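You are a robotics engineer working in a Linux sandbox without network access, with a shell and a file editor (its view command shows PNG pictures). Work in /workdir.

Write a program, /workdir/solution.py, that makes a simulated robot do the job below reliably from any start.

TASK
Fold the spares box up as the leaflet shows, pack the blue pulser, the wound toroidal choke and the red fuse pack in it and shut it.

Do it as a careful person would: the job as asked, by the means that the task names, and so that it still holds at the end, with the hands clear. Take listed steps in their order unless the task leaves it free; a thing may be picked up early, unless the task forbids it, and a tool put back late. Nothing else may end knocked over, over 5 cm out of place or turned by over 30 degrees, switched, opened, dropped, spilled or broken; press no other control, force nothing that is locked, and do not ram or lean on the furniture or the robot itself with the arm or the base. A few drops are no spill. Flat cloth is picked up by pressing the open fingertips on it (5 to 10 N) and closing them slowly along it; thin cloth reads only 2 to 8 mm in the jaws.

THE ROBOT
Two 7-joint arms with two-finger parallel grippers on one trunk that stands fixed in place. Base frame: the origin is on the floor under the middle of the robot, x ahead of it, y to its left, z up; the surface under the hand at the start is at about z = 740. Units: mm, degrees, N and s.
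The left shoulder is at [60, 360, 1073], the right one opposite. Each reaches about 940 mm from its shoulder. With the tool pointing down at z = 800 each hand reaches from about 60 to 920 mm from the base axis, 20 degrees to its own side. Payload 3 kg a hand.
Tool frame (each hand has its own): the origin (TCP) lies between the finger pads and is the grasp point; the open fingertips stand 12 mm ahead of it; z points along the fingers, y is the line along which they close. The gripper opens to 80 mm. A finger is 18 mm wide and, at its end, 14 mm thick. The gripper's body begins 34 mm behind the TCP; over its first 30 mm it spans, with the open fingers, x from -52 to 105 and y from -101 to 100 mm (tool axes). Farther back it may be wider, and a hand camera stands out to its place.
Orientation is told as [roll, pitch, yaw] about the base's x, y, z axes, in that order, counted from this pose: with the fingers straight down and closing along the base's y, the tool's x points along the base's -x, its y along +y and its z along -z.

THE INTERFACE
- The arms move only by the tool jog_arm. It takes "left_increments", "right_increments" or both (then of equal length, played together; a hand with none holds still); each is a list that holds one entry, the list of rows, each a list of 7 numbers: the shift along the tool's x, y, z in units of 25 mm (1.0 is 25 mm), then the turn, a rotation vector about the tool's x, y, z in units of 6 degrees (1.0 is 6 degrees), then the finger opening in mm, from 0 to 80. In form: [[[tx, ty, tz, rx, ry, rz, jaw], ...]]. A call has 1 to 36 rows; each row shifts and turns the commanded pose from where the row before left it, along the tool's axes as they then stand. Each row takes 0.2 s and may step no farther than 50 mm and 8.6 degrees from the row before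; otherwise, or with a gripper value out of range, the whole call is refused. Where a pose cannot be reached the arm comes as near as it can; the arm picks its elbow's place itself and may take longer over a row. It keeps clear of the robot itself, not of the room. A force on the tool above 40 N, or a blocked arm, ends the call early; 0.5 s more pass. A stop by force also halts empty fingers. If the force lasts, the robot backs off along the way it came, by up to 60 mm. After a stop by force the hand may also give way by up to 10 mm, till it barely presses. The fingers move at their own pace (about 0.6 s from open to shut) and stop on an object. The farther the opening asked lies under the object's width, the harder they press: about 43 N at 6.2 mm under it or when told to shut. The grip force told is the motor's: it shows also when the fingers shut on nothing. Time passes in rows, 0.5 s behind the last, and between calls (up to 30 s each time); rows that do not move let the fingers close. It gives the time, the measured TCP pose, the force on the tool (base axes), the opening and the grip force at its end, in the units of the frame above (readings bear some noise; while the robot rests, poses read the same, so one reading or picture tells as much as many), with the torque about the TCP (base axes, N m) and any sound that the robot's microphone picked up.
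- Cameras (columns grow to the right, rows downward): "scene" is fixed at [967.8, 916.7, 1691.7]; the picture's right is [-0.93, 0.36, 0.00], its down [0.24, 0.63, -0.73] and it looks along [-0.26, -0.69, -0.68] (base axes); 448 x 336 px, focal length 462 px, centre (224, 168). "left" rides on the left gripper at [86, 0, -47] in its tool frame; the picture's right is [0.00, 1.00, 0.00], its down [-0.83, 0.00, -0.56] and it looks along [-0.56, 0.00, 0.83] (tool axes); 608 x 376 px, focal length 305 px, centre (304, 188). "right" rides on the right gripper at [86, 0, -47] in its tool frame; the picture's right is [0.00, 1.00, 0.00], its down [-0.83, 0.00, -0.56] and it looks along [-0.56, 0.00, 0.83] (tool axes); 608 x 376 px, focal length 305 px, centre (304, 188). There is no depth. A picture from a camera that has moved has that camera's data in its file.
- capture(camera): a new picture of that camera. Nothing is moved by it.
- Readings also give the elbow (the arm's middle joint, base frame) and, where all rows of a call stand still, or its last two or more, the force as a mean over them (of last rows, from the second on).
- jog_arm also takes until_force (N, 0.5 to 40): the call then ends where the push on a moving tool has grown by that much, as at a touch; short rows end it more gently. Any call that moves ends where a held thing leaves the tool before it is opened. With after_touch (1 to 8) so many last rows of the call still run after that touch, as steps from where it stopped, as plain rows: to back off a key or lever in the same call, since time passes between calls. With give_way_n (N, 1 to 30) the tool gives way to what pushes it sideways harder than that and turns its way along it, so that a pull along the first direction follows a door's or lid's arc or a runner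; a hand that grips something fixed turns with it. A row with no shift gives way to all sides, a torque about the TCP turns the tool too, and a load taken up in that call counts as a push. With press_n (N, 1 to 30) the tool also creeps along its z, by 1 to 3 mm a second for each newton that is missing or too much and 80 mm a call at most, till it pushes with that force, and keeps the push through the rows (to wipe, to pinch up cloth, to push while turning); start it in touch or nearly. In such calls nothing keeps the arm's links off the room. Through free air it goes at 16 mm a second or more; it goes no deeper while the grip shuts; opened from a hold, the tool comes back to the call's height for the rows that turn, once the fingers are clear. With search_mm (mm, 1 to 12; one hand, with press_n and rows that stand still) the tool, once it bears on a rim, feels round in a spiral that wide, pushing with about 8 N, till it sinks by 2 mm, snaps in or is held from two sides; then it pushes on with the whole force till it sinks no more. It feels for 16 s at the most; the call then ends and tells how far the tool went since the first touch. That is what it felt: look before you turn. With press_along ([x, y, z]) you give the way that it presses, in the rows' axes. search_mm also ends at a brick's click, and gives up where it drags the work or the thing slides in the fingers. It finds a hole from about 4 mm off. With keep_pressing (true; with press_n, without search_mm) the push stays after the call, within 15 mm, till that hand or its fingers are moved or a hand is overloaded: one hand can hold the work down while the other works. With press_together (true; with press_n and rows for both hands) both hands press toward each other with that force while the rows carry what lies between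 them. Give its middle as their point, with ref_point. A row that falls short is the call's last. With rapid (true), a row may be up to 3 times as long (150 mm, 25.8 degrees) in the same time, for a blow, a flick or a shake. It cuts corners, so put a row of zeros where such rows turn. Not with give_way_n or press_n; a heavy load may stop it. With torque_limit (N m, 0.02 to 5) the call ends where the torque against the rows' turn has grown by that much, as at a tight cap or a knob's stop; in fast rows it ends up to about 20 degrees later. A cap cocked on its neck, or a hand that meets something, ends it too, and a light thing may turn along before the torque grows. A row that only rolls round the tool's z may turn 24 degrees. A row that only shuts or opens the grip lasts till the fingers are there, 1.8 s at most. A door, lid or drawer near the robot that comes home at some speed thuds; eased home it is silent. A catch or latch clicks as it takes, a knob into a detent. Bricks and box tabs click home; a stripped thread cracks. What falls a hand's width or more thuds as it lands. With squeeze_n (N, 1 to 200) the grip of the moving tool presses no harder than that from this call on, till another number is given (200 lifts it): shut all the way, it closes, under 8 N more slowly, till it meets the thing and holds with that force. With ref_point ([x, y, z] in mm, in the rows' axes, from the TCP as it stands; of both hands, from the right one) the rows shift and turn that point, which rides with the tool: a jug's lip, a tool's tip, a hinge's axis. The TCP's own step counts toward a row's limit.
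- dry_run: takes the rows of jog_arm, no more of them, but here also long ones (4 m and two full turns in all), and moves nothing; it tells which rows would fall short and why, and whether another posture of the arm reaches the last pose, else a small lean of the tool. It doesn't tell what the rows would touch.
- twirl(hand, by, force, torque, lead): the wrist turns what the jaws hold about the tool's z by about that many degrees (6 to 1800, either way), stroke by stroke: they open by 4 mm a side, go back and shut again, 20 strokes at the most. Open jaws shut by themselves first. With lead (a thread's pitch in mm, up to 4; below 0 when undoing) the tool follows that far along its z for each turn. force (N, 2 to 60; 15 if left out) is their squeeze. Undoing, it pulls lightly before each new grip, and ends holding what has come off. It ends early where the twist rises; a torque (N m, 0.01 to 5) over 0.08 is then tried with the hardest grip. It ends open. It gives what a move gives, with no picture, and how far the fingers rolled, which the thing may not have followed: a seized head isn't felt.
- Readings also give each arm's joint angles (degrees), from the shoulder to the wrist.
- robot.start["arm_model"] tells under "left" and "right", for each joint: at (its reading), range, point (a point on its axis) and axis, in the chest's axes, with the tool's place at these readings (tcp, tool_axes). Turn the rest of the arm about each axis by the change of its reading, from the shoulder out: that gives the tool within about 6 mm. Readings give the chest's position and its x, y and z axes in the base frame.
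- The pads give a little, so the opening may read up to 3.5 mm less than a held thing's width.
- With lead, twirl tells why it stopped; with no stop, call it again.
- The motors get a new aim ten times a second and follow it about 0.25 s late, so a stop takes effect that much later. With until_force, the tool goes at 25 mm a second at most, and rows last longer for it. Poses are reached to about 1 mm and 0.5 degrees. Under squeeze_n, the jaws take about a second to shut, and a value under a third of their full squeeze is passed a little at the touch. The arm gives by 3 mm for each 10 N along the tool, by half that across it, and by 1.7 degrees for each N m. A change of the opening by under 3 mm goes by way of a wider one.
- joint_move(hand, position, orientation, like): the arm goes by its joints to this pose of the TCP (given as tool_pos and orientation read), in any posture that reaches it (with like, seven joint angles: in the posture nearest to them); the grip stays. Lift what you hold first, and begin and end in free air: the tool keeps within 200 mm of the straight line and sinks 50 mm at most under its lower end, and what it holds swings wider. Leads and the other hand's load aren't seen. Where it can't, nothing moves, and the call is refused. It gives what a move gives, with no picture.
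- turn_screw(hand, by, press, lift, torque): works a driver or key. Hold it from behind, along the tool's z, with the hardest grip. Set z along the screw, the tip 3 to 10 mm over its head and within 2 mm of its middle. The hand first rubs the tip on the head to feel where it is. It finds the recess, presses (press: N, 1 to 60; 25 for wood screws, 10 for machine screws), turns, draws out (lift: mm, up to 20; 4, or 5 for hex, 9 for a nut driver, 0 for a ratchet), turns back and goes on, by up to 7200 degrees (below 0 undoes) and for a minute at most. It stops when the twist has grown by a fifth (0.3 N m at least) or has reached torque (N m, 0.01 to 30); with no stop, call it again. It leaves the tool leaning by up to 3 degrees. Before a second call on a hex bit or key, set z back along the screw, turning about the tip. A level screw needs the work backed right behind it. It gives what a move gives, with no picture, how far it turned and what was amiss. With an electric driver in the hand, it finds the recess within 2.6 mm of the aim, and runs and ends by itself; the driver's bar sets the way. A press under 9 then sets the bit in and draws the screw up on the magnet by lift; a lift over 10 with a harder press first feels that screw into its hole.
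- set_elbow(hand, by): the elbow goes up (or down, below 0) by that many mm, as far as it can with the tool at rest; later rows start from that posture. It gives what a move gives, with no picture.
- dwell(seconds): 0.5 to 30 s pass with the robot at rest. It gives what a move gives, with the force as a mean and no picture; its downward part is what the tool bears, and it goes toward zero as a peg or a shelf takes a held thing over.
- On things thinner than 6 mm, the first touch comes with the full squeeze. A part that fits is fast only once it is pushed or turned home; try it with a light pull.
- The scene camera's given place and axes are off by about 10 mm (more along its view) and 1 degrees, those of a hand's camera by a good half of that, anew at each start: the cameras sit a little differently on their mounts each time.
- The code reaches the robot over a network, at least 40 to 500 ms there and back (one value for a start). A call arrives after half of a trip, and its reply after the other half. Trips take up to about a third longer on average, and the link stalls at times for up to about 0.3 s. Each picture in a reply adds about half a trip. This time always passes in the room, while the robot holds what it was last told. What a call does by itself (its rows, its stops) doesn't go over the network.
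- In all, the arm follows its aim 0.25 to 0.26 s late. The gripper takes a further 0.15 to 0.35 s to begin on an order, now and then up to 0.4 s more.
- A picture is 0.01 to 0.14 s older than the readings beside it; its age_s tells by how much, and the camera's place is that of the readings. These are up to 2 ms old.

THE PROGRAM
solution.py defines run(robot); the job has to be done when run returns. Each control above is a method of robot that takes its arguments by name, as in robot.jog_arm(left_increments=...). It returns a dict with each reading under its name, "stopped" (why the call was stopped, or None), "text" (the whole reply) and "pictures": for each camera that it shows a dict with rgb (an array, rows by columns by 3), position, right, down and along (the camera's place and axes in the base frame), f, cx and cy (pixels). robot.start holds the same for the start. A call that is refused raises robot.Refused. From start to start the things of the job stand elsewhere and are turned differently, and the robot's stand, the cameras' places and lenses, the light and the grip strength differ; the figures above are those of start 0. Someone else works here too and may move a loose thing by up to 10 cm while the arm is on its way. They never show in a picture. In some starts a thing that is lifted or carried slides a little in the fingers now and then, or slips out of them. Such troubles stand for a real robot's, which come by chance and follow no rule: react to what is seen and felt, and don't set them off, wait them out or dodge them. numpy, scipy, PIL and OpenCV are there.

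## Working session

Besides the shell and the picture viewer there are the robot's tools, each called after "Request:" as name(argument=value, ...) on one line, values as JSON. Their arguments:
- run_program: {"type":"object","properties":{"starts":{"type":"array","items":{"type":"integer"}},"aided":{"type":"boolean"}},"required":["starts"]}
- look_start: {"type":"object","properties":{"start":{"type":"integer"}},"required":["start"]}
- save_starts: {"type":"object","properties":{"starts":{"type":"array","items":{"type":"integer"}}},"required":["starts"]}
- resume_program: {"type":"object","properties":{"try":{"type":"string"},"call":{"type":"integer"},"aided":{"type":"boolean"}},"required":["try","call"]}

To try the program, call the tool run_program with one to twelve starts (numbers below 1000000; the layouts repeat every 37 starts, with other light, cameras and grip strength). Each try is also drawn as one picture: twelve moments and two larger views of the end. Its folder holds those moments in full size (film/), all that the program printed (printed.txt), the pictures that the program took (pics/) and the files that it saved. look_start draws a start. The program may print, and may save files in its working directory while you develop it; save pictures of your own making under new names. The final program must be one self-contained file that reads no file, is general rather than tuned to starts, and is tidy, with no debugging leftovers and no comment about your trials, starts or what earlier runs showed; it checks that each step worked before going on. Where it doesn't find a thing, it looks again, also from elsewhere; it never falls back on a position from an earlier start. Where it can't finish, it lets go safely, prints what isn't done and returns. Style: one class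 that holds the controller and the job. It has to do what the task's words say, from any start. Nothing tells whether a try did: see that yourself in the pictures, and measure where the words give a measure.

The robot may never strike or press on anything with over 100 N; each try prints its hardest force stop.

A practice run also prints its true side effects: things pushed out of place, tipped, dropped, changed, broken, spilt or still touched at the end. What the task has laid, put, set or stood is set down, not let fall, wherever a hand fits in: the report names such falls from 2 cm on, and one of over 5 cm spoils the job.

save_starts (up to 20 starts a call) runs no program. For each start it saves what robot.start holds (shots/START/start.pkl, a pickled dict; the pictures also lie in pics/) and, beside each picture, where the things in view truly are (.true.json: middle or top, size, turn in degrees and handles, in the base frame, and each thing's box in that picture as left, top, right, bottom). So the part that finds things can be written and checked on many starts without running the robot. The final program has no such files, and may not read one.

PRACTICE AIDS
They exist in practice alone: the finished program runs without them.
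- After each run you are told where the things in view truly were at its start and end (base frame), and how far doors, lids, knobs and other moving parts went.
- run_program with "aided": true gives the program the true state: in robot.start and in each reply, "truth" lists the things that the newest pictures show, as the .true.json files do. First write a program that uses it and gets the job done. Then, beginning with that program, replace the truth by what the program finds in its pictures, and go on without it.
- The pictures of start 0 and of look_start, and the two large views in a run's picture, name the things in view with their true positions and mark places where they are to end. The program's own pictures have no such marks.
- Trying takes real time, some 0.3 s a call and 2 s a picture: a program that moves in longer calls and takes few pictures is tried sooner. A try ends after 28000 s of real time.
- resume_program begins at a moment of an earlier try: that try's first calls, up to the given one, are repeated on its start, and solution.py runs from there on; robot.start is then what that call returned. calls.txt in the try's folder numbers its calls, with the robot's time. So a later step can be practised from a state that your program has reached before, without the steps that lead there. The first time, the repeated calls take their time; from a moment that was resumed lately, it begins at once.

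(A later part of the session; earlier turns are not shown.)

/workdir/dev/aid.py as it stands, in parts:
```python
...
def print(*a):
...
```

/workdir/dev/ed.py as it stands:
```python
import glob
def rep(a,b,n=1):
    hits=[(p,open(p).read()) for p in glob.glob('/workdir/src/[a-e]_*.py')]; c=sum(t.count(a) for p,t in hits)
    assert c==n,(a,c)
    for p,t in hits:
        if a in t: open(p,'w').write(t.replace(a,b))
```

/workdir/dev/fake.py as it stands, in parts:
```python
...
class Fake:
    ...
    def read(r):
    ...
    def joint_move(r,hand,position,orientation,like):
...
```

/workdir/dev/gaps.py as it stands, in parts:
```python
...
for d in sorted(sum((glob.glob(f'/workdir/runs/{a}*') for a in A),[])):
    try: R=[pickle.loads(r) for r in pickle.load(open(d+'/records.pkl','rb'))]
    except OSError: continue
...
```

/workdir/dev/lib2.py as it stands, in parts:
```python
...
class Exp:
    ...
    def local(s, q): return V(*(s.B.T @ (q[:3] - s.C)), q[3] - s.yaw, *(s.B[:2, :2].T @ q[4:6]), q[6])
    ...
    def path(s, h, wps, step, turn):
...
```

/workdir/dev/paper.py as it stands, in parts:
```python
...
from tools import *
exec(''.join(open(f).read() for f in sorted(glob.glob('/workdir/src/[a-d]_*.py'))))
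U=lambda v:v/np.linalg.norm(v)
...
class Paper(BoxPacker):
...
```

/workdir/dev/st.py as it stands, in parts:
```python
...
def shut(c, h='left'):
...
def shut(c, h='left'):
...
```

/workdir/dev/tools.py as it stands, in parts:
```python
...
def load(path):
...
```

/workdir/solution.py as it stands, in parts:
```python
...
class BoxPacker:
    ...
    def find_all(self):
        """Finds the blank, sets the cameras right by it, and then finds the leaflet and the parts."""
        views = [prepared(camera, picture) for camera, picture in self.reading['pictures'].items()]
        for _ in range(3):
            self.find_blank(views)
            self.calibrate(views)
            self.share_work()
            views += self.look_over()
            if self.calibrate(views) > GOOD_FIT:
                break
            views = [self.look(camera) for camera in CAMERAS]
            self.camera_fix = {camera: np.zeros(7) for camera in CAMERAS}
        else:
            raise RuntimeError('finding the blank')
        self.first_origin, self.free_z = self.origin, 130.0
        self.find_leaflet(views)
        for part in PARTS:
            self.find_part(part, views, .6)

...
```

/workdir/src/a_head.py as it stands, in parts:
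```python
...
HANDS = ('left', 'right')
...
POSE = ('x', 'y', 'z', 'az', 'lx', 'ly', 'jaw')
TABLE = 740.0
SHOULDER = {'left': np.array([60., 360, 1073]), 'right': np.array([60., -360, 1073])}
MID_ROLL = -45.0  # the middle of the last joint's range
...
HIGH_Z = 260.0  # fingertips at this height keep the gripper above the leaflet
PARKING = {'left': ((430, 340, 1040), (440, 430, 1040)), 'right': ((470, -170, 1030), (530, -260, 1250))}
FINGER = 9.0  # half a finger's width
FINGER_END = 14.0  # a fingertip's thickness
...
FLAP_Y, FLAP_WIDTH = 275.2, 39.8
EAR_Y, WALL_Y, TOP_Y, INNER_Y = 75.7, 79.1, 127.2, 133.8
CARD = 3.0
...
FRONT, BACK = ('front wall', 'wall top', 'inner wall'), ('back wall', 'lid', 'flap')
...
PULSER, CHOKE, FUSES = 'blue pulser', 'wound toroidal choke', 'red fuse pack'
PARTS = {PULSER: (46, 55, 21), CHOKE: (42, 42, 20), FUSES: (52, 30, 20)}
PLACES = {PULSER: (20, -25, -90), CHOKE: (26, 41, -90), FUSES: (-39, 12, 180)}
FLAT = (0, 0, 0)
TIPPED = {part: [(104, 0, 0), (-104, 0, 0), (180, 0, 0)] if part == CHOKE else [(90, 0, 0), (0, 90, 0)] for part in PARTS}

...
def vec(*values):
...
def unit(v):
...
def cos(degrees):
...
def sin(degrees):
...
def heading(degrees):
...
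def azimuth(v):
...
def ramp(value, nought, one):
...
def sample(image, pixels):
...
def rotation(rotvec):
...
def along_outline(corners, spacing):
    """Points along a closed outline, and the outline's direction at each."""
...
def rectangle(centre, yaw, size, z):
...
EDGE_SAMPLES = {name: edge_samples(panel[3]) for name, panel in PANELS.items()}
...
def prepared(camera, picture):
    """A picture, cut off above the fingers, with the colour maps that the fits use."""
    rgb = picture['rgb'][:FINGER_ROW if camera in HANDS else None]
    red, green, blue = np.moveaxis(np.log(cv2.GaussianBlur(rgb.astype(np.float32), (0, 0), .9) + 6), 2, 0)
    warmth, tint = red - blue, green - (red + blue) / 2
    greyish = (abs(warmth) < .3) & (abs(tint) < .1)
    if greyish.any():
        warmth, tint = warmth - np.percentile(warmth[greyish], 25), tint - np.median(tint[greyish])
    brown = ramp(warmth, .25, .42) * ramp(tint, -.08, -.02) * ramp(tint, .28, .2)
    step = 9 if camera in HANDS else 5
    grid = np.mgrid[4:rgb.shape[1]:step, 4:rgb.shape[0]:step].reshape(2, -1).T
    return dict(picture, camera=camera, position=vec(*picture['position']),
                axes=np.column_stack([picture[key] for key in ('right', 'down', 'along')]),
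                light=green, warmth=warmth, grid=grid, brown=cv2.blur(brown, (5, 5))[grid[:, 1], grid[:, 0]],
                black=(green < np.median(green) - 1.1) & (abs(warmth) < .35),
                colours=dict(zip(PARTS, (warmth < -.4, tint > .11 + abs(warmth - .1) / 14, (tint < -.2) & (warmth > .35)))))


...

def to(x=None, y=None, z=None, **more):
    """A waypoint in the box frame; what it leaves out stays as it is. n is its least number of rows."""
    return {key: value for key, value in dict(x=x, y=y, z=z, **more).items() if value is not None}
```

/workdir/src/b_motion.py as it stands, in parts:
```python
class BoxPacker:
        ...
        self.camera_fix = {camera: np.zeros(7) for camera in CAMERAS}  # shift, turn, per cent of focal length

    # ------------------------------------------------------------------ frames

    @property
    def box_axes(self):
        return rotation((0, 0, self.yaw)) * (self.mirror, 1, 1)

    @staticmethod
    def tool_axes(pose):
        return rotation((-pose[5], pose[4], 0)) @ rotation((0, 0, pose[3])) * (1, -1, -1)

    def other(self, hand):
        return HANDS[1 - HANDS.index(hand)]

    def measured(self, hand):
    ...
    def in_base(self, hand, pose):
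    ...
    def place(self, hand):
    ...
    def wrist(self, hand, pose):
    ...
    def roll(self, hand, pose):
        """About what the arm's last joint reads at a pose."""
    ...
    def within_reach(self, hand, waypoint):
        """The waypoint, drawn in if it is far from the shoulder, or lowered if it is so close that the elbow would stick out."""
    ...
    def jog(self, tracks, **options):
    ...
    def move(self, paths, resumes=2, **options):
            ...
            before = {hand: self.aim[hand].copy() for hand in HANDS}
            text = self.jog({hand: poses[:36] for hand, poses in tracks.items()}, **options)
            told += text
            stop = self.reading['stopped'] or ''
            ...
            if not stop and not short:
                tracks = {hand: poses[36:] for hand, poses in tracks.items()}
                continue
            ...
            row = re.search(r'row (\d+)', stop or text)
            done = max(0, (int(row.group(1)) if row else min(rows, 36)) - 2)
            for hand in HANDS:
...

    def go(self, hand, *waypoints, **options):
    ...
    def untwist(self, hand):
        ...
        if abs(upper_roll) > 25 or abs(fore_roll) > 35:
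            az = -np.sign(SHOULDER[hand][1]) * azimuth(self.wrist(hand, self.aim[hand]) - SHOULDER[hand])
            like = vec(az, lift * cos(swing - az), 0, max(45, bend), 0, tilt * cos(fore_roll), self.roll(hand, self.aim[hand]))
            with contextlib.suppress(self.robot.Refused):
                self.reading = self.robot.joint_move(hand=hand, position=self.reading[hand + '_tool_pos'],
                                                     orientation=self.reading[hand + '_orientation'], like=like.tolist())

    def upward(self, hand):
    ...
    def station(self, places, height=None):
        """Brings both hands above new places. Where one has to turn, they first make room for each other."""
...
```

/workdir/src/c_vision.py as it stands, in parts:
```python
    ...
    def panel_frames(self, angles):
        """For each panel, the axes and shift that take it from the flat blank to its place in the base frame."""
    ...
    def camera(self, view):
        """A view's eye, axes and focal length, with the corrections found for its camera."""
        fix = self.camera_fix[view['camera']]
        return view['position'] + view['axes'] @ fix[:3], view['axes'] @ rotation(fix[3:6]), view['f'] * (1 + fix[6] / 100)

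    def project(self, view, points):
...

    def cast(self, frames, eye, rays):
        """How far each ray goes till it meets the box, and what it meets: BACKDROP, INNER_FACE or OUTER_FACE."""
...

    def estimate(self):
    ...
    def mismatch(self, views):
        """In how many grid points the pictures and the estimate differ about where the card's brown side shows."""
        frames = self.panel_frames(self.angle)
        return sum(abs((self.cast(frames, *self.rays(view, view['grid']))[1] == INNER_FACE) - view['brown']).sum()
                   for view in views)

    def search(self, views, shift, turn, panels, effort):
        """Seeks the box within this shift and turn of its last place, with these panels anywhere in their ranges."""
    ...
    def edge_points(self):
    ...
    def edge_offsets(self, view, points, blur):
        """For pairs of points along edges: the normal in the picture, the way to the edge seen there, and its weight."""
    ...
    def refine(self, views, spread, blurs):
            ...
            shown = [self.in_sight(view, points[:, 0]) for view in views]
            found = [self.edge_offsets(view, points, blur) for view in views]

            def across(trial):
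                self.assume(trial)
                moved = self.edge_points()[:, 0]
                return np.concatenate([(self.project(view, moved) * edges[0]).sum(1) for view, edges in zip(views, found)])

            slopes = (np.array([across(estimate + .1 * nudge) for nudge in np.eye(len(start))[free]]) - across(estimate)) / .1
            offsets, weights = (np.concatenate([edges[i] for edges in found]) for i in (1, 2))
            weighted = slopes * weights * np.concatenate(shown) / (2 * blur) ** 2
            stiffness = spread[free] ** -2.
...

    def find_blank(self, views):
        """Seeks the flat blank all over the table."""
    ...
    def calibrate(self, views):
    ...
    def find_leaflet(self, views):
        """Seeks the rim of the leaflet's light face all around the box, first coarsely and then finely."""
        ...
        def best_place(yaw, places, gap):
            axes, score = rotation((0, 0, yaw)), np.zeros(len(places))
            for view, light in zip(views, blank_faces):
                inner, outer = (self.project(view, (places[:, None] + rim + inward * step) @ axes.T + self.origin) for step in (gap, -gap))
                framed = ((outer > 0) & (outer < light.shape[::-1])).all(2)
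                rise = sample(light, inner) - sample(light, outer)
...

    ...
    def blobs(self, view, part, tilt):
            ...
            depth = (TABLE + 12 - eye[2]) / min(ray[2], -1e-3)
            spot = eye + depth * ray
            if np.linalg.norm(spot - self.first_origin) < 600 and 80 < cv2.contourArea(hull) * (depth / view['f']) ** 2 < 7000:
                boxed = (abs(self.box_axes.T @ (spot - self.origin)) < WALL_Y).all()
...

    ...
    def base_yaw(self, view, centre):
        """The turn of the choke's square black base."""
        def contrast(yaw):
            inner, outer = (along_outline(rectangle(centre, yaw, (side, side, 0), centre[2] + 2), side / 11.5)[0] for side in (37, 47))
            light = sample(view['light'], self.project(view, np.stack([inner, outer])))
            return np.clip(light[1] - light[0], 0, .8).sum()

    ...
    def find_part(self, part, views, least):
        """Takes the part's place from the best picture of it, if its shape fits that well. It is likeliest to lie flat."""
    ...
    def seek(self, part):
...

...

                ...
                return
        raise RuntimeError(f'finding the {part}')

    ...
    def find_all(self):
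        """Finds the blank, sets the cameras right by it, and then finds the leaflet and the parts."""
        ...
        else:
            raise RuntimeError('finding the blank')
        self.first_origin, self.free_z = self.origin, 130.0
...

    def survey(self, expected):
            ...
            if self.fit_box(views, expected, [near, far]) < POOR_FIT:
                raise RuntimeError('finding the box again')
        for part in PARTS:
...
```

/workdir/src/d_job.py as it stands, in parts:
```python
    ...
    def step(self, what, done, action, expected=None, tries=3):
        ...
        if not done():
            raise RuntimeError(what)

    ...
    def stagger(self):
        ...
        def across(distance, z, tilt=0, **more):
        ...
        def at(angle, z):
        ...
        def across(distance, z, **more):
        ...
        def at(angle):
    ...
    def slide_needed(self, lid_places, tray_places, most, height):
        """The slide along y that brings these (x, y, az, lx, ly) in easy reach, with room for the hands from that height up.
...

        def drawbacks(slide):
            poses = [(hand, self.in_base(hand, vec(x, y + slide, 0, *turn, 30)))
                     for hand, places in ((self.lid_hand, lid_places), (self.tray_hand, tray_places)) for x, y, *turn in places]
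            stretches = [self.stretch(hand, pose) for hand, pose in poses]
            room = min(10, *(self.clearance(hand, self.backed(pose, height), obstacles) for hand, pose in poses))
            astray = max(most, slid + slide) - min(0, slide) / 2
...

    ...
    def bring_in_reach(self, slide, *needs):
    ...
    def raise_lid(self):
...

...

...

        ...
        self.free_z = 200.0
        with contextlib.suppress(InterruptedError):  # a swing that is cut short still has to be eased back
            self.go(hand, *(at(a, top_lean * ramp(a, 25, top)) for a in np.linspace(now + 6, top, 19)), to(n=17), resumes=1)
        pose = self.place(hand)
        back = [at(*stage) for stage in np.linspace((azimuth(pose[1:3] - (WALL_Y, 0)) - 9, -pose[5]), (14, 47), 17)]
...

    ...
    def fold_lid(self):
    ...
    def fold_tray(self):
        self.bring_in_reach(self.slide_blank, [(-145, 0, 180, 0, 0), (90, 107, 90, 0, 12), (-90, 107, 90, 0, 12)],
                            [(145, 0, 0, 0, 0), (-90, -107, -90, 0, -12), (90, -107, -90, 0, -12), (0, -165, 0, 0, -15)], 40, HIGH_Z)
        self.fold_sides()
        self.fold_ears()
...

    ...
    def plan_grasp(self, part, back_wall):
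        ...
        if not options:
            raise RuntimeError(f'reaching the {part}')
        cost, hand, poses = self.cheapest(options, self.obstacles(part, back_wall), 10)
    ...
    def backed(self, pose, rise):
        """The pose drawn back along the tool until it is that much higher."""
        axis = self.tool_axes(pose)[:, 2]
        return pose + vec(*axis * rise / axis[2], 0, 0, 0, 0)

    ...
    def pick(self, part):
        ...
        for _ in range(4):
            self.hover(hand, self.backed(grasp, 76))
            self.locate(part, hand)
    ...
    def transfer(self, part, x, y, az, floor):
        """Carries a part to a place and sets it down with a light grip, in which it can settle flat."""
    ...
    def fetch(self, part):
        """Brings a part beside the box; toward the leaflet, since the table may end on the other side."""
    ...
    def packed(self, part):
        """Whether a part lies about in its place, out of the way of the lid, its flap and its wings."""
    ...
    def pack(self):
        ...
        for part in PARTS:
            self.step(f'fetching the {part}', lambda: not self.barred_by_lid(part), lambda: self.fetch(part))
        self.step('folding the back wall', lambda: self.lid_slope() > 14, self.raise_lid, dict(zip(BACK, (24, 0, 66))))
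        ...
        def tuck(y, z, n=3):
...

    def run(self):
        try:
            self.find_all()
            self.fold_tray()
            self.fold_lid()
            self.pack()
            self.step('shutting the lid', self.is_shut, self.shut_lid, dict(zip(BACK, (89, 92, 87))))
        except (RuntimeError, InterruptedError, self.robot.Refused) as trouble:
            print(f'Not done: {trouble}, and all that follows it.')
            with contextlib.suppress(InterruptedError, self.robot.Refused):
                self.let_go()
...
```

View /workdir/pics/a.png

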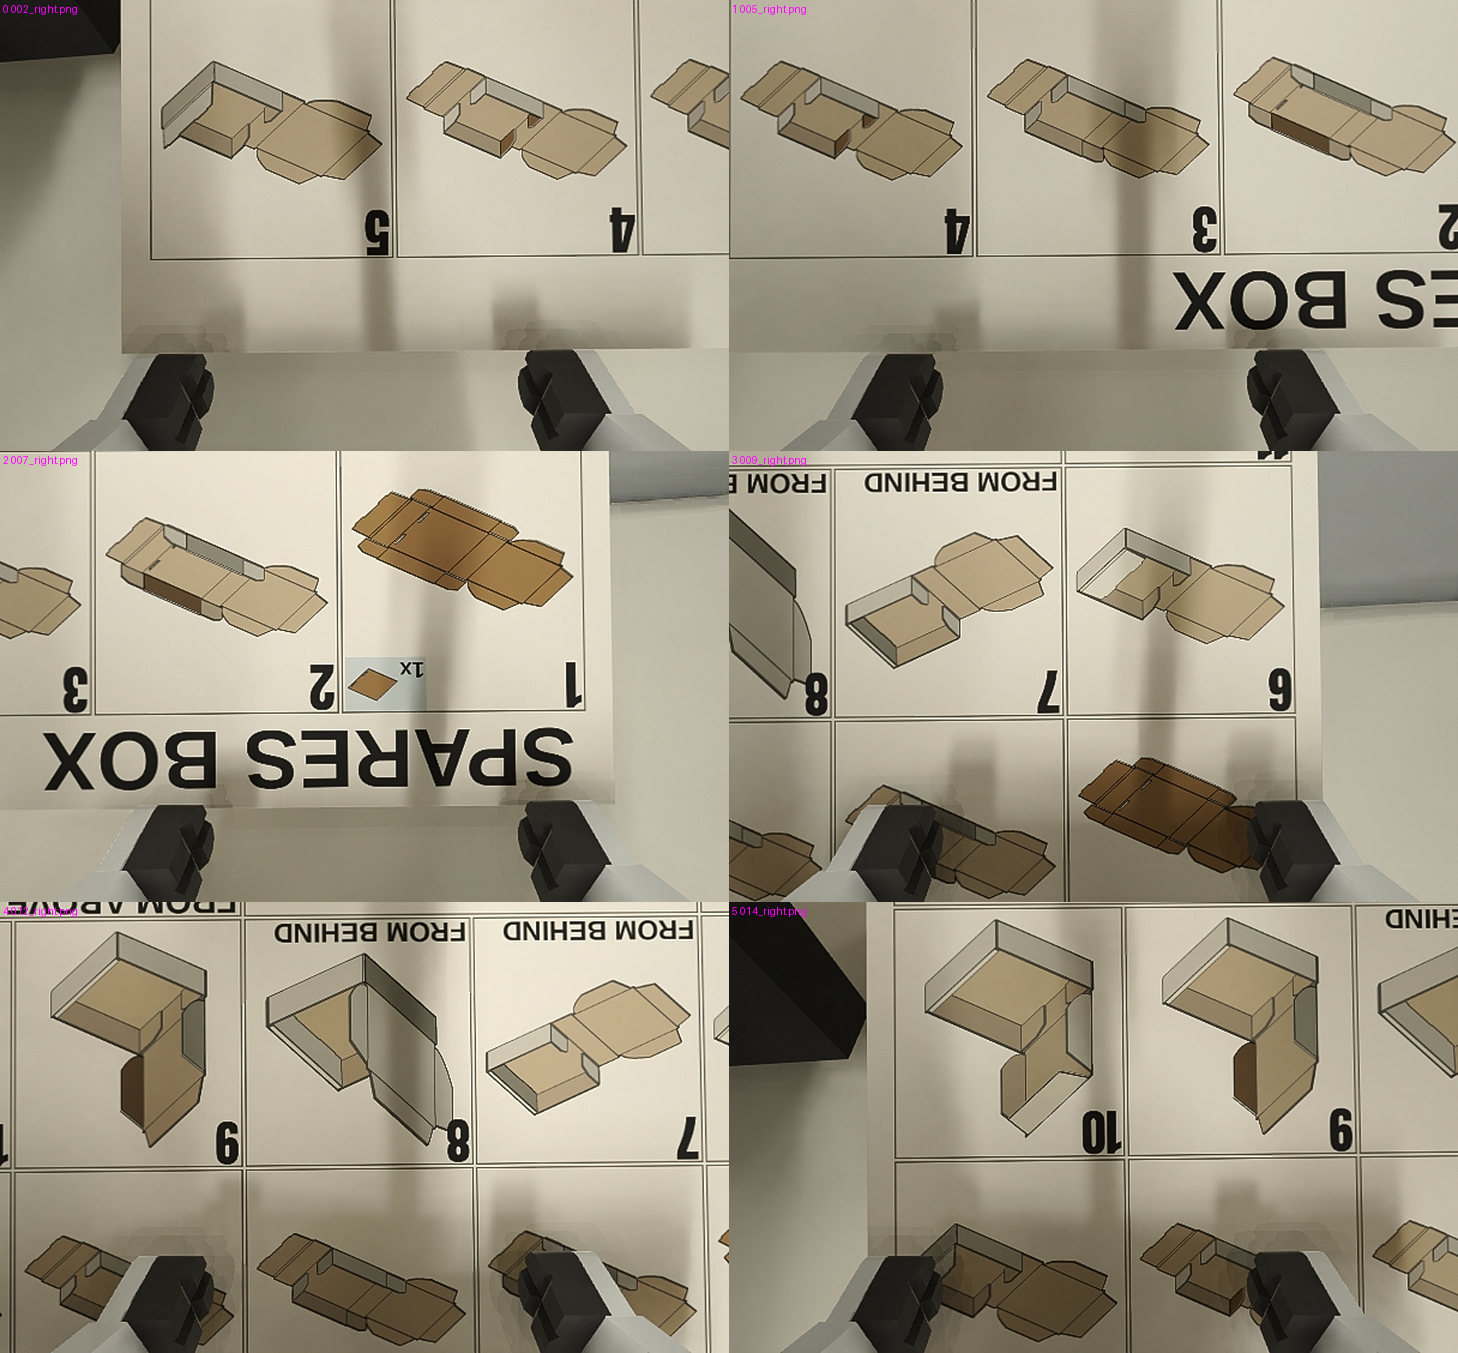

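```bash
cd /workdir; awk 'length>120{print FILENAME":"FNR": "$0}' src/*.py | sed 's#src/##'; python3 -m pyflakes solution.py 2>&1 | head; python3 - <<'E'
import ast,re,collections
s=open('/workdir/solution.py').read()
t=ast.parse(s)
names=[n.name for n in ast.walk(t) if isinstance(n,ast.FunctionDef)]+[x.id for n in t.body if isinstance(n,ast.Assign) for tg in n.targets for x in ast.walk(tg) if isinstance(x,ast.Name)]
print([n for n in names if len(re.findall(r'\b'+n+r'\b',s))<2])
for f in ast.walk(t):
    if isinstance(f,ast.FunctionDef):
        st={n.id for n in ast.walk(f) if isinstance(n,ast.Name) and isinstance(n.ctx,ast.Store)}|{a.arg for a in f.args.args}
        ld={n.id for n in ast.walk(f) if isinstance(n,ast.Name) and isinstance(n.ctx,ast.Load)}
        if st-ld-{'_'}: print(f.name,st-ld-{'_'})
print(len(s.splitlines()))
E
```

```text
a_head.py:71: TIPPED = {part: [(104, 0, 0), (-104, 0, 0), (180, 0, 0)] if part == CHOKE else [(90, 0, 0), (0, 90, 0)] for part in PARTS}
a_head.py:77: HAND_BOXES = [((-27, 27), (-100, 100), (46, 115)), ((-52, 105), (-25, 25), (52, 100)), ((-52, 52), (-52, 52), (115, 280))]
a_head.py:143:             panels[name.format(word)] = parent and parent.format(word), outline[0], vec(sin(az), -side * cos(az), 0), outline
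a_head.py:157: CHOKE_RING = np.array([(*radius * heading(az), z) for radius, z in ((16, -2), (18, 2), (16, 6), (12, 8)) for az in range(0, 360, 20)])
a_head.py:180:                 colours=dict(zip(PARTS, (warmth < -.4, tint > .11 + abs(warmth - .1) / 14, (tint < -.2) & (warmth > .35)))))
b_motion.py:74:         """The waypoint, drawn in if it is far from the shoulder, or lowered if it is so close that the elbow would stick out."""
b_motion.py:135:             short = [hand for hand, poses in tracks.items() if np.linalg.norm((poses[:36][-1] - self.aim[hand])[:3]) > 6]
b_motion.py:174:         """Turns back an arm that has rolled about itself, since its elbow would swing wide or a joint come to its end."""
b_motion.py:178:             like = vec(az, lift * cos(swing - az), 0, max(45, bend), 0, tilt * cos(fore_roll), self.roll(hand, self.aim[hand]))
b_motion.py:181:                                                      orientation=self.reading[hand + '_orientation'], like=like.tolist())
b_motion.py:190:             back = {hand: self.aim[hand] + vec(*25 * unit(SHOULDER[hand] - self.aim[hand][:3]), 0, 0, 0, 0) for hand in HANDS}
b_motion.py:209:                     via = to(x, y, max(self.free_z, places[hand]['z'], self.upward(hand)['z']), az=local[hand][3], lx=0, ly=0, n=n)
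c_vision.py:8:             turn, (axes, shift) = rotation(axis * angles[name]), frames[parent] if parent else (self.box_axes, self.origin)
c_vision.py:21:         return view['position'] + view['axes'] @ fix[:3], view['axes'] @ rotation(fix[3:6]), view['f'] * (1 + fix[6] / 100)
c_vision.py:74:         return np.concatenate([EDGE_SAMPLES[name] @ axes.T + shift for name, (axes, shift) in self.panel_frames(self.angle).items()])
c_vision.py:77:         """For pairs of points along edges: the normal in the picture, the way to the edge seen there, and its weight."""
c_vision.py:96:         """Draws the box's edges onto those in the pictures. Returns the misfit, and the share of edges that the hands see."""
c_vision.py:106:                 return np.concatenate([(self.project(view, moved) * edges[0]).sum(1) for view, edges in zip(views, found)])
c_vision.py:108:             slopes = (np.array([across(estimate + .1 * nudge) for nudge in np.eye(len(start))[free]]) - across(estimate)) / .1
c_vision.py:178:                 inner, outer = (self.project(view, (places[:, None] + rim + inward * step) @ axes.T + self.origin) for step in (gap, -gap))
c_vision.py:201:             if np.linalg.norm(spot - self.first_origin) < 600 and 80 < cv2.contourArea(hull) * (depth / view['f']) ** 2 < 7000:
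c_vision.py:215:             return cv2.fillConvexPoly(np.zeros((180, 180), np.uint8), cv2.convexHull(np.int32(16 * points)), 1, shift=4) > 0
c_vision.py:223:             common, either, hidden, whole = map(np.count_nonzero, (covered & seen, covered & shown | seen, covered & ~shown, covered))
c_vision.py:240:             inner, outer = (along_outline(rectangle(centre, yaw, (side, side, 0), centre[2] + 2), side / 11.5)[0] for side in (37, 47))
c_vision.py:247:         """Takes the part's place from the best picture of it, if its shape fits that well. It is likeliest to lie flat."""
c_vision.py:249:             tried = (self.fit_part(view, part, tilt, *blob) for view in views for tilt in tilts for blob in self.blobs(view, part, tilt))
d_job.py:5:         """Repeats an action until the pictures show that it has worked. It should leave panels at the expected angles."""
d_job.py:101:                   lambda: self.fold_panel(right, 156, 15, (-115, y), 12), {right: 82, 'right front ear': -25, 'right back ear': -25})
d_job.py:103:                   lambda: self.fold_panel(left, 156, 20, (128, -y), 5), {left: 82, 'left front ear': -20, 'left back ear': -20})
d_job.py:125:                 self.step(f'folding a {name} ear', lambda: self.angle[ear] > 73, lambda: self.fold_ear(ear, side, end), {ear: 85})
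d_job.py:131:         """Creases the inner wall and stands it up. Pushing down on its edge keeps the narrow wall top from giving way."""
d_job.py:167:         """Stands the front wall up, rolls the inner wall over the ears and down, and presses its tabs into the slots."""
d_job.py:171:             """Places the end of the inner finger's pad. As the jaws narrow, the outer finger stands the front wall up."""
d_job.py:183:         for depth in (7, 9, 11):  # the palm presses; in a slack grip that bears on the outside, the tabs can find their slots
d_job.py:198:         self.step('lifting the inner wall', lambda: self.front_slope() > 55, self.curl_front, dict(zip(FRONT, (0, 15, 58))))
d_job.py:199:         self.step('raising the front wall', lambda: edge_height() > 68, self.raise_front, dict(zip(FRONT, (41, 12, 38))))
d_job.py:200:         self.step('locking the inner wall', lambda: self.front_slope() > 255, self.roll_front, dict(zip(FRONT, (89, 85, 95))))
d_job.py:203:         """The slide along y that brings these (x, y, az, lx, ly) in easy reach, with room for the hands from that height up.
d_job.py:211:                      for hand, places in ((self.lid_hand, lid_places), (self.tray_hand, tray_places)) for x, y, *turn in places]
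d_job.py:221:         """Draws the flat blank along its length with the fingertips of both hands. A hand that pushes leans, lest it dig in."""
d_job.py:233:         self.station({hand: grip, self.lid_hand: to(-65 - self.stagger(), 130 + max(distance, 0), az=90, lx=0, ly=0, jaw=50)})
d_job.py:238:         self.step('sliding the box into reach', lambda: not self.slide_needed(*needs), lambda: slide(self.slide_needed(*needs)))
d_job.py:251:             tip = vec(WALL_Y, CARD / 2) + (FLAP_Y - WALL_Y + 2 * ramp(angle, 25, top)) * heading(angle) + 19 * heading(90 + lean)
d_job.py:260:             self.go(hand, *(at(a, top_lean * ramp(a, 25, top)) for a in np.linspace(now + 6, top, 19)), to(n=17), resumes=1)
d_job.py:263:         self.go(hand, *back, to(n=11), *back[:-6:-1], at(34, 36, n=3), at(30, 12, n=6), to(jaw=60, n=4), to(z=self.free_z, n=3))
d_job.py:275:         for wing, lean, hold_at in (('left wing', 11 + 5 * room, (124, -8 - 25 * room)), ('right wing', 11, (-124, 22 * room))):
d_job.py:279:         self.bring_in_reach(self.slide_tray, [(-35, 283, 180, 0, 0), (-25, 290, 90, 0, 12)], [(25, -120, -90, 0, -18)], 15, 30)
d_job.py:283:                             [(145, 0, 0, 0, 0), (-90, -107, -90, 0, -12), (90, -107, -90, 0, -12), (0, -165, 0, 0, -15)], 40, HIGH_Z)
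d_job.py:338:                     options.append((cost, hand, [pose + vec(0, 0, up, 0, 0, 0, 0) for up in (0, 50, 100)] + [self.backed(pose, 76)]))
d_job.py:354:             for waypoint in (to(*via, az=start[3] + turn, lx=start[4] / 2, ly=start[5] / 2), to(x, y, lx=0, ly=0), to(az=az)):
d_job.py:457:             self.step(f'packing the {part}', lambda: self.packed(part), lambda: self.transfer(part, *PLACES[part], CARD))
d_job.py:481:         self.station({pusher: dict(start, az=90, lx=0, jaw=40), tucker: dict(tuck(-100, 30), az=-90, lx=0, ly=0, jaw=0)})
python3.13: No module named pyflakes
['__init__']
other {'self'}
cast {'self'}
1277
```

```bash
cd /workdir; cp -r src /tmp/src_115; cat > /tmp/e.py <<'E'
exec(open('/workdir/dev/ed.py').read())
# ---- head
rep('''TIPPED = {part: [(104, 0, 0), (-104, 0, 0), (180, 0, 0)] if part == CHOKE else [(90, 0, 0), (0, 90, 0)] for part in PARTS}
''','''ON_A_SIDE = [(90, 0, 0), (0, 90, 0)]
TIPPED = {PULSER: ON_A_SIDE, CHOKE: [(104, 0, 0), (-104, 0, 0), (180, 0, 0)], FUSES: ON_A_SIDE}
''')
rep('''FLAT = (0, 0, 0)
''','''
# The ways in which a part can lie, as rotation vectors.
FLAT = (0, 0, 0)
''')
rep('''HAND_BOXES = [((-27, 27), (-100, 100), (46, 115)), ((-52, 105), (-25, 25), (52, 100)), ((-52, 52), (-52, 52), (115, 280))]''',
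'''HAND_BOXES = [((-27, 27), (-100, 100), (46, 115)),
              ((-52, 105), (-25, 25), (52, 100)),
              ((-52, 52), (-52, 52), (115, 280))]''')
rep('''            panels[name.format(word)] = parent and parent.format(word), outline[0], vec(sin(az), -side * cos(az), 0), outline
''','''            crease = vec(sin(az), -side * cos(az), 0)
            panels[name.format(word)] = parent and parent.format(word), outline[0], crease, outline
''')
rep('''z) for radius, z in ((16, -2), (18, 2), (16, 6), (12, 8)) for az in''','''z) for radius, z in ((16, -2), (18, 2), (16, 6), (12, 8))
                       for az in''')
rep('''    step = 9 if camera in HANDS else 5
''','''    colours = {PULSER: warmth < -.4, CHOKE: tint > .11 + abs(warmth - .1) / 14, FUSES: (tint < -.2) & (warmth > .35)}
    step = 9 if camera in HANDS else 5
''')
rep('''(abs(warmth) < .35),
                colours=dict(zip(PARTS, (warmth < -.4, tint > .11 + abs(warmth - .1) / 14, (tint < -.2) & (warmth > .35)))))''','''(abs(warmth) < .35), colours=colours)''')
rep('''def to(x=None''','''def shifted(pose, shift):
    return vec(*pose[:3] + shift, *pose[3:])


def to(x=None''')
# ---- motion
rep('''"""The waypoint, drawn in if it is far from the shoulder, or lowered if it is so close that the elbow would stick out."""''',
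    '''"""The waypoint, drawn in if far from the shoulder, or lowered if so close that the elbow would stick out."""''')
rep('''            text = self.jog({hand: poses[:36] for hand, poses in tracks.items()}, **options)
''','''            call = {hand: poses[:CALL_ROWS] for hand, poses in tracks.items()}
            text = self.jog(call, **options)
''')
rep('''[hand for hand, poses in tracks.items() if np.linalg.norm((poses[:36][-1] - self''','''[hand for hand, poses in call.items() if np.linalg.norm((poses[-1] - self''')
rep('poses[36:]','poses[CALL_ROWS:]'); rep('min(rows, 36)','min(rows, CALL_ROWS)')
rep('''TABLE = 740.0
''','''CALL_ROWS = 36
TABLE = 740.0
''')
rep('''"""Turns back an arm that has rolled about itself, since its elbow would swing wide or a joint come to its end."""''',
    '''"""Turns back an arm that has rolled about itself, lest its elbow swing wide or a joint come to its end."""''')
rep('''            az = -np.sign(SHOULDER[hand][1]) * azimuth(self.wrist(hand, self.aim[hand]) - SHOULDER[hand])
''','''            pose = self.aim[hand]
            az = -np.sign(SHOULDER[hand][1]) * azimuth(self.wrist(hand, pose) - SHOULDER[hand])
''')
rep('self.roll(hand, self.aim[hand]))','self.roll(hand, pose))')
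rep('''            with contextlib.suppress(self.robot.Refused):
                self.reading = self.robot.joint_move(hand=hand, position=self.reading[hand + '_tool_pos'],
                                                     orientation=self.reading[hand + '_orientation'], like=like.tolist())
''','''            here = dict(position=self.reading[hand + '_tool_pos'], orientation=self.reading[hand + '_orientation'])
            with contextlib.suppress(self.robot.Refused):
                self.reading = self.robot.joint_move(hand=hand, like=like.tolist(), **here)
''')
rep('''self.aim[hand] + vec(*25 * unit(SHOULDER[hand] - self.aim[hand][:3]), 0, 0, 0, 0) for hand in HANDS}''','''shifted(pose, 25 * unit(SHOULDER[hand] - pose[:3])) for hand, pose in self.aim.items()}''')
rep('''                    via = to(x, y, max(self.free_z, places[hand]['z'], self.upward(hand)['z']), az=local[hand][3], lx=0, ly=0, n=n)
                    paths[hand].append(self.within_reach(hand, via))
''','''                    z = max(self.free_z, places[hand]['z'], self.upward(hand)['z'])
                    paths[hand].append(self.within_reach(hand, to(x, y, z, az=local[hand][3], lx=0, ly=0, n=n)))
''')
rep('''    def other(self, hand):''','''    @staticmethod
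    def other(hand):''')
# ---- vision
rep('''    def cast(self, frames''','''    @staticmethod
    def cast(frames''')
rep('''            turn, (axes, shift) = rotation(axis * angles[name]), frames[parent] if parent else (self.box_axes, self.origin)
''','''            turn = rotation(axis * angles[name])
            axes, shift = frames[parent] if parent else (self.box_axes, self.origin)
''')
rep('''        fix = self.camera_fix[view['camera']]
        return view['position'] + view['axes'] @ fix[:3], view['axes'] @ rotation''','''        fix, axes = self.camera_fix[view['camera']], view['axes']
        return view['position'] + axes @ fix[:3], axes @ rotation''')
rep('''        return np.concatenate([EDGE_SAMPLES[name] @ axes.T + shift for name, (axes, shift) in self.panel_frames(self.angle).items()])''',
'''        frames = self.panel_frames(self.angle)
        return np.concatenate([EDGE_SAMPLES[name] @ axes.T + shift for name, (axes, shift) in frames.items()])''')
rep('''"""For pairs of points along edges: the normal in the picture, the way to the edge seen there, and its weight."""''',
    '''"""For pairs of points along edges: the normal in the picture, the way to the edge seen, and its weight."""''')
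rep('''"""Draws the box's edges onto those in the pictures. Returns the misfit, and the share of edges that the hands see."""''',
    '''"""Draws the box's edges onto those in the pictures. Returns the misfit and the share of edges found."""''')
rep('''                moved = self.edge_points()[:, 0]
                return np.concatenate([(self.project(view, moved) * edges[0]).sum(1) for view, edges in zip(views, found)])

            slopes = (np.array([across(estimate + .1 * nudge) for nudge in np.eye(len(start))[free]]) - across(estimate)) / .1
            offsets, weights = (np.concatenate([edges[i] for edges in found]) for i in (1, 2))
''','''                moved = self.edge_points()[:, 0]
                return (np.concatenate([self.project(view, moved) for view in views]) * normals).sum(1)

            nudged = np.array([across(estimate + .1 * nudge) for nudge in np.eye(len(start))[free]])
            slopes = (nudged - across(estimate)) / .1
''')
rep('''            found = [self.edge_offsets(view, points, blur) for view in views]
''','''            found = [self.edge_offsets(view, points, blur) for view in views]
            normals, offsets, weights = map(np.concatenate, zip(*found))
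''')
rep('''            for view, light in zip(views, blank_faces):
                inner, outer = (self.project(view, (places[:, None] + rim + inward * step) @ axes.T + self.origin) for step in (gap, -gap))
''','''            bands = [(places[:, None] + rim + inward * step) @ axes.T + self.origin for step in (gap, -gap)]
            for view, light in zip(views, blank_faces):
                inner, outer = (self.project(view, band) for band in bands)
''')
rep('''            spot = eye + depth * ray
''','''            spot, area = eye + depth * ray, cv2.contourArea(hull) * (depth / view['f']) ** 2
''')
rep('''80 < cv2.contourArea(hull) * (depth / view['f']) ** 2 < 7000''','80 < area < 7000')
rep('''            return cv2.fillConvexPoly(np.zeros((180, 180), np.uint8), cv2.convexHull(np.int32(16 * points)), 1, shift=4) > 0
''','''            outline = cv2.convexHull(np.int32(16 * points))
            return cv2.fillConvexPoly(np.zeros((180, 180), np.uint8), outline, 1, shift=4) > 0
''')
rep('''            common, either, hidden, whole = map(np.count_nonzero, (covered & seen, covered & shown | seen, covered & ~shown, covered))
''','''            common, either = np.count_nonzero(covered & seen), np.count_nonzero(covered & shown | seen)
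            hidden, whole = np.count_nonzero(covered & ~shown), np.count_nonzero(covered)
''')
rep('''        def contrast(yaw):
            inner, outer = (along_outline(rectangle(centre, yaw, (side, side, 0), centre[2] + 2), side / 11.5)[0] for side in (37, 47))
            light = sample(view['light'], self.project(view, np.stack([inner, outer])))
''','''        def square(yaw, side):
            return along_outline(rectangle(centre, yaw, (side, side, 0), centre[2] + 2), side / 11.5)[0]

        def contrast(yaw):
            light = sample(view['light'], self.project(view, np.stack([square(yaw, 37), square(yaw, 47)])))
''')
rep('''"""Takes the part's place from the best picture of it, if its shape fits that well. It is likeliest to lie flat."""''',
    '''"""Takes the part's place from its best picture, if its shape fits that well. It is likeliest to lie flat."""''')
rep('''*blob) for view in views for tilt in tilts for blob''','''*blob)
                     for view in views for tilt in tilts for blob''')
rep("RuntimeError(f'finding the {part}')","RuntimeError(f'the {part} was not found')")
rep("RuntimeError('finding the blank')","RuntimeError('the flat box was not found')")
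rep("RuntimeError('finding the box again')","RuntimeError('the box was not found again')")
# ---- job
rep('''"""Repeats an action until the pictures show that it has worked. It should leave panels at the expected angles."""''',
    '''"""Repeats an action, which should leave panels at the expected angles, until the pictures show it done."""''')
rep("raise RuntimeError(what)","raise RuntimeError(f'{what} did not work')")
rep("RuntimeError(f'reaching the {part}')","RuntimeError(f'the {part} is out of reach')")
rep(''', 12), {right: 82,''',''', 12),
                  {right: 82,''')
rep(''', 5), {left: 82,''',''', 5),
                  {left: 82,''')
rep('''self.angle[ear] > 73, lambda''','''self.angle[ear] > 73,
                          lambda''')
rep('''"""Creases the inner wall and stands it up. Pushing down on its edge keeps the narrow wall top from giving way."""''',
    '''"""Creases the inner wall and stands it up. A push down on its edge keeps the narrow wall top flat."""''')
rep('''"""Stands the front wall up, rolls the inner wall over the ears and down, and presses its tabs into the slots."""''',
    '''"""Stands the front wall up, rolls the inner wall down over the ears and presses its tabs into the slots."""''')
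rep('''As the jaws narrow, the outer finger stands the front wall up.''','''As the jaws narrow, the outer finger stands the wall up.''')
rep('''        for depth in (7, 9, 11):  # the palm presses; in a slack grip that bears on the outside, the tabs can find their slots
''','''        # The palm presses. In a slack grip that bears on the outside, the tabs can find their slots.
        for depth in (7, 9, 11):
''')
for a in ('> 55, ','> 68, ','> 255, '): rep(a+'self.', a.rstrip()+'\n                  self.')
rep('''"""The slide along y that brings these (x, y, az, lx, ly) in easy reach, with room for the hands from that height up.

        It had best end no farther than most from the first place.
''','''"""The slide along y that brings these places (x, y, az, lx, ly) in easy reach.

        The hands need room from that height up, and the box had best end no farther than most from its first place.
''')
rep('''        def drawbacks(slide):
            poses = [(hand, self.in_base(hand, vec(x, y + slide, 0, *turn, 30)))
                     for hand, places in ((self.lid_hand, lid_places), (self.tray_hand, tray_places)) for x, y, *turn in places]
''','''        def drawbacks(slide):
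            poses = [(hand, self.in_base(hand, vec(x, y + slide, 0, *turn, 30)))
                     for hand, places in ((self.lid_hand, lid_places), (self.tray_hand, tray_places))
                     for x, y, *turn in places]
''')
rep('''"""Draws the flat blank along its length with the fingertips of both hands. A hand that pushes leans, lest it dig in."""''',
    '''"""Draws the flat blank along its length with the fingertips. A hand that pushes leans, lest it dig in."""''')
rep('''        self.station({hand: grip, self.lid_hand: to(-65 - self.stagger(), 130 + max(distance, 0), az=90, lx=0, ly=0, jaw=50)})
''','''        aside = to(-65 - self.stagger(), 130 + max(distance, 0), az=90, lx=0, ly=0, jaw=50)
        self.station({hand: grip, self.lid_hand: aside})
''')
rep('''not self.slide_needed(*needs), lambda''','''not self.slide_needed(*needs),
                  lambda''')
rep('''            tip = vec(WALL_Y, CARD / 2) + (FLAP_Y - WALL_Y + 2 * ramp(angle, 25, top)) * heading(angle)''','''            radius = FLAP_Y - WALL_Y + 2 * ramp(angle, 25, top)
            tip = vec(WALL_Y, CARD / 2) + radius * heading(angle)''')
rep('''        with contextlib.suppress(InterruptedError):  # a swing that is cut short still has to be eased back
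            self.go(hand, *(at(a, top_lean * ramp(a, 25, top)) for a in np.linspace(now + 6, top, 19)), to(n=17), resumes=1)
''','''        swing = [at(a, top_lean * ramp(a, 25, top)) for a in np.linspace(now + 6, top, 19)]
        with contextlib.suppress(InterruptedError):  # a swing that is cut short still has to be eased back
            self.go(hand, *swing, to(n=17), resumes=1)
''')
rep('''at(30, 12, n=6), to(jaw=60''','''at(30, 12, n=6),
                to(jaw=60''')
rep('''-8 - 25 * room)), ('right wing\'''','''-8 - 25 * room)),
                                    ('right wing\'''')
rep('''(-25, 290, 90, 0, 12)], [(25''','''(-25, 290, 90, 0, 12)],
                            [(25''')
rep('''        self.bring_in_reach(self.slide_blank, [(-145, 0, 180, 0, 0), (90, 107, 90, 0, 12), (-90, 107, 90, 0, 12)],
                            [(145, 0, 0, 0, 0), (-90, -107, -90, 0, -12), (90, -107, -90, 0, -12), (0, -165, 0, 0, -15)], 40, HIGH_Z)
''','''        lid_places = [(-145, 0, 180, 0, 0), (90, 107, 90, 0, 12), (-90, 107, 90, 0, 12)]
        tray_places = [(145, 0, 0, 0, 0), (-90, -107, -90, 0, -12), (90, -107, -90, 0, -12), (0, -165, 0, 0, -15)]
        self.bring_in_reach(self.slide_blank, lid_places, tray_places, 40, HIGH_Z)
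''')
rep('''                    options.append((cost, hand, [pose + vec(0, 0, up, 0, 0, 0, 0) for up in (0, 50, 100)] + [self.backed(pose, 76)]))
''','''                    lift = [shifted(pose, (0, 0, up)) for up in (0, 50, 100)]
                    options.append((cost, hand, lift + [self.backed(pose, HOVER)]))
''')
rep('''        return pose + vec(*axis * rise / axis[2], 0, 0, 0, 0)''','''        return shifted(pose, axis * rise / axis[2])''')
rep('''            for waypoint in (to(*via, az=start[3] + turn, lx=start[4] / 2, ly=start[5] / 2), to(x, y''','''            midway = to(*via, az=start[3] + turn, lx=start[4] / 2, ly=start[5] / 2)
            for waypoint in (midway, to(x, y''')
rep('''lambda: self.packed(part), lambda: self.transfer(part, *PLACES[part], CARD))''','''lambda: self.packed(part),
                      lambda: self.transfer(part, *PLACES[part], CARD), tries=5)''')
rep('''lambda: self.fetch(part))''','''lambda: self.fetch(part), tries=5)''')
rep('''jaw=40), tucker: dict(tuck(-100, 30)''','''jaw=40),
                      tucker: dict(tuck(-100, 30)''')
rep('''FINGER = 9.0''','''HOVER = 76.0  # height over a grasp from which the last look is taken
FINGER = 9.0''')
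rep('''    def run(self):
        try:
            self.find_all()
            self.fold_tray()
            self.fold_lid()
            self.pack()
            self.step('shutting the lid', self.is_shut, self.shut_lid, dict(zip(BACK, (89, 92, 87))))
        except (RuntimeError, InterruptedError, self.robot.Refused) as trouble:
            print(f'Not done: {trouble}, and all that follows it.')
''','''    def shut(self):
        self.step('shutting the lid', self.is_shut, self.shut_lid, dict(zip(BACK, (89, 92, 87))))

    # ------------------------------------------------------------------ the job

    def run(self):
        to_do = {'finding the things': self.find_all, 'folding the tray': self.fold_tray,
                 'folding the lid': self.fold_lid, 'packing the parts': self.pack, 'shutting the box': self.shut}
        try:
            for name, stage in list(to_do.items()):
                stage()
                del to_do[name]
        except (RuntimeError, InterruptedError, self.robot.Refused) as trouble:
            print(f'Stopped, since {trouble}. Not done: {", ".join(to_do)}.')
''')
E
python3 /tmp/e.py; sed -i 's/self.backed(grasp, 76)/self.backed(grasp, HOVER)/' src/d_job.py; awk 'length>120{print FILENAME":"FNR": "$0}' src/*.py; grep -h "part //" runs/1[01]*/log.txt | grep least0.86 | sed 's/  */ /g; s/\[ /[/' | awk '{gsub(/[\[\]]/,""); if ($6*$6+$7*$7>100 || NF>9) print}' | head -20
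```

```text
#253 part // pulser True 6.2 5.3 -0.  55. 21. 46. least0.86
#55 part // pack True -10.9 -3.6 2.1 least0.86
#66 part // pack True -10. -3. 1.5 least0.86
#104 part // pack True -10.7 -3.9 0.5 least0.86
#134 part // pack True -10.7 -2.5 5.6 least0.86
#256 part // pulser True -8.4 3.2 -0.2 21. 55. 46. least0.86
#316 part // pulser True -9.8 -2.1 -5.3 least0.86
#62 part // pack True -9.7 -3.2 -0.  least0.86
#103 part // pack True -9.7 -3.1 2.1 least0.86
#123 part // pack True -9.5 -3.3 5.4 least0.86
```

```bash
cd /workdir; cat > /tmp/pk.py <<'E'
import glob,pickle
exec(''.join(open(f).read() for f in sorted(glob.glob('/workdir/src/[a-d]_*.py'))))
rows=[]
for f in sorted(glob.glob('runs/10[3-9]*/records.pkl')+glob.glob('runs/115*/records.pkl')):
    log=open(f.replace('records.pkl','log.txt')).read(); m=re.search(r'#(\d+) shut_lid',log)
    if not m: continue
    R=[pickle.loads(r) for r in pickle.load(open(f,'rb'))]; R=[r for r in R if r['n']<=int(m.group(1))]
    s=BoxPacker.__new__(BoxPacker); s.__dict__.update(R[-1]['state']); o=[]
    for p in PARTS:
        c,y,z=s.parts[p]; k=((rectangle(c,y,z,TABLE)-s.origin)@s.box_axes)[:,:2]
        o+= [np.linalg.norm(k.mean(0)-PLACES[p][:2]),abs(k[:,0]).max(),k[:,1].min()]
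        if not s.packed(p): print(f,p,o[-3:])
    rows.append(o)
rows=np.array(rows); print(len(rows)); print(np.percentile(rows,[0,50,90,100],axis=0).round())
E
python3 /tmp/pk.py
cat > /tmp/eq.py <<'E'
import sys; sys.path.insert(0,'/workdir/dev')
from paper import *
import hashlib
out=[]
for n in (0,9,19,20,27):
    s=Paper(n); eval(open('/workdir/dev/ALL').read())
    out.append(np.array([np.r_[P['left'],P['right']] for _,P,_,_ in s.track]).sum())
for n in (3,25):
    class Rb: start=pickle.load(open(f'/workdir/shots/{n}/start.pkl','rb'))
    s=BoxPacker(Rb); views=[prepared(c,p) for c,p in s.reading['pictures'].items()]
    s.find_blank(views); s.calibrate(views); s.first_origin=s.origin; s.find_leaflet(views)
    for p in PARTS: s.find_part(p,views,.5)
    out+= [s.estimate().sum(), s.leaflet.sum(), sum(v[0].sum()+v[1] for v in s.parts.values())]
print(*(f'{v:.4f}' for v in out))
E
export OMP_NUM_THREADS=1; python3 /tmp/eq.py; mv src src_new; cp -r /tmp/src_115 src; python3 /tmp/eq.py; rm -r src; mv src_new src
```

```text
43
[[  0.  42. -59.   0.  43.  11.   0.  51. -18.]
 [  3.  46. -49.   2.  50.  18.   3.  62.  -5.]
 [  7.  49. -44.   6.  53.  22.   5.  67.  -2.]
 [ 12.  51. -41.  16.  57.  35.   9.  70.  -0.]]
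6122933.3683 6109147.2633 5199776.2461 5812659.7474 6105867.5438 942.7347 6639.4290 4422.2808 772.7032 4191.2239 3325.8632
6122933.3683 6109147.2633 5199776.2461 5812659.7474 6105867.5438 942.7347 6639.4290 4422.2808 772.7032 4191.2239 3325.8632
```

```bash
cd /workdir; cat > /tmp/e.py <<'E'
exec(open('/workdir/dev/ed.py').read())
rep('''        for part in PARTS:
            self.step(f'packing''','''        for part in 2 * list(PARTS):  # the second round puts back a part that a later one has pushed aside
            self.step(f'packing''')
E
python3 /tmp/e.py; dev/final; cp -r src /tmp/src_116; md5sum solution.py; awk 'length>120' solution.py | wc -l
```

```text
50f1d2d0575cffbca2e3492758548192  solution.py
0
```

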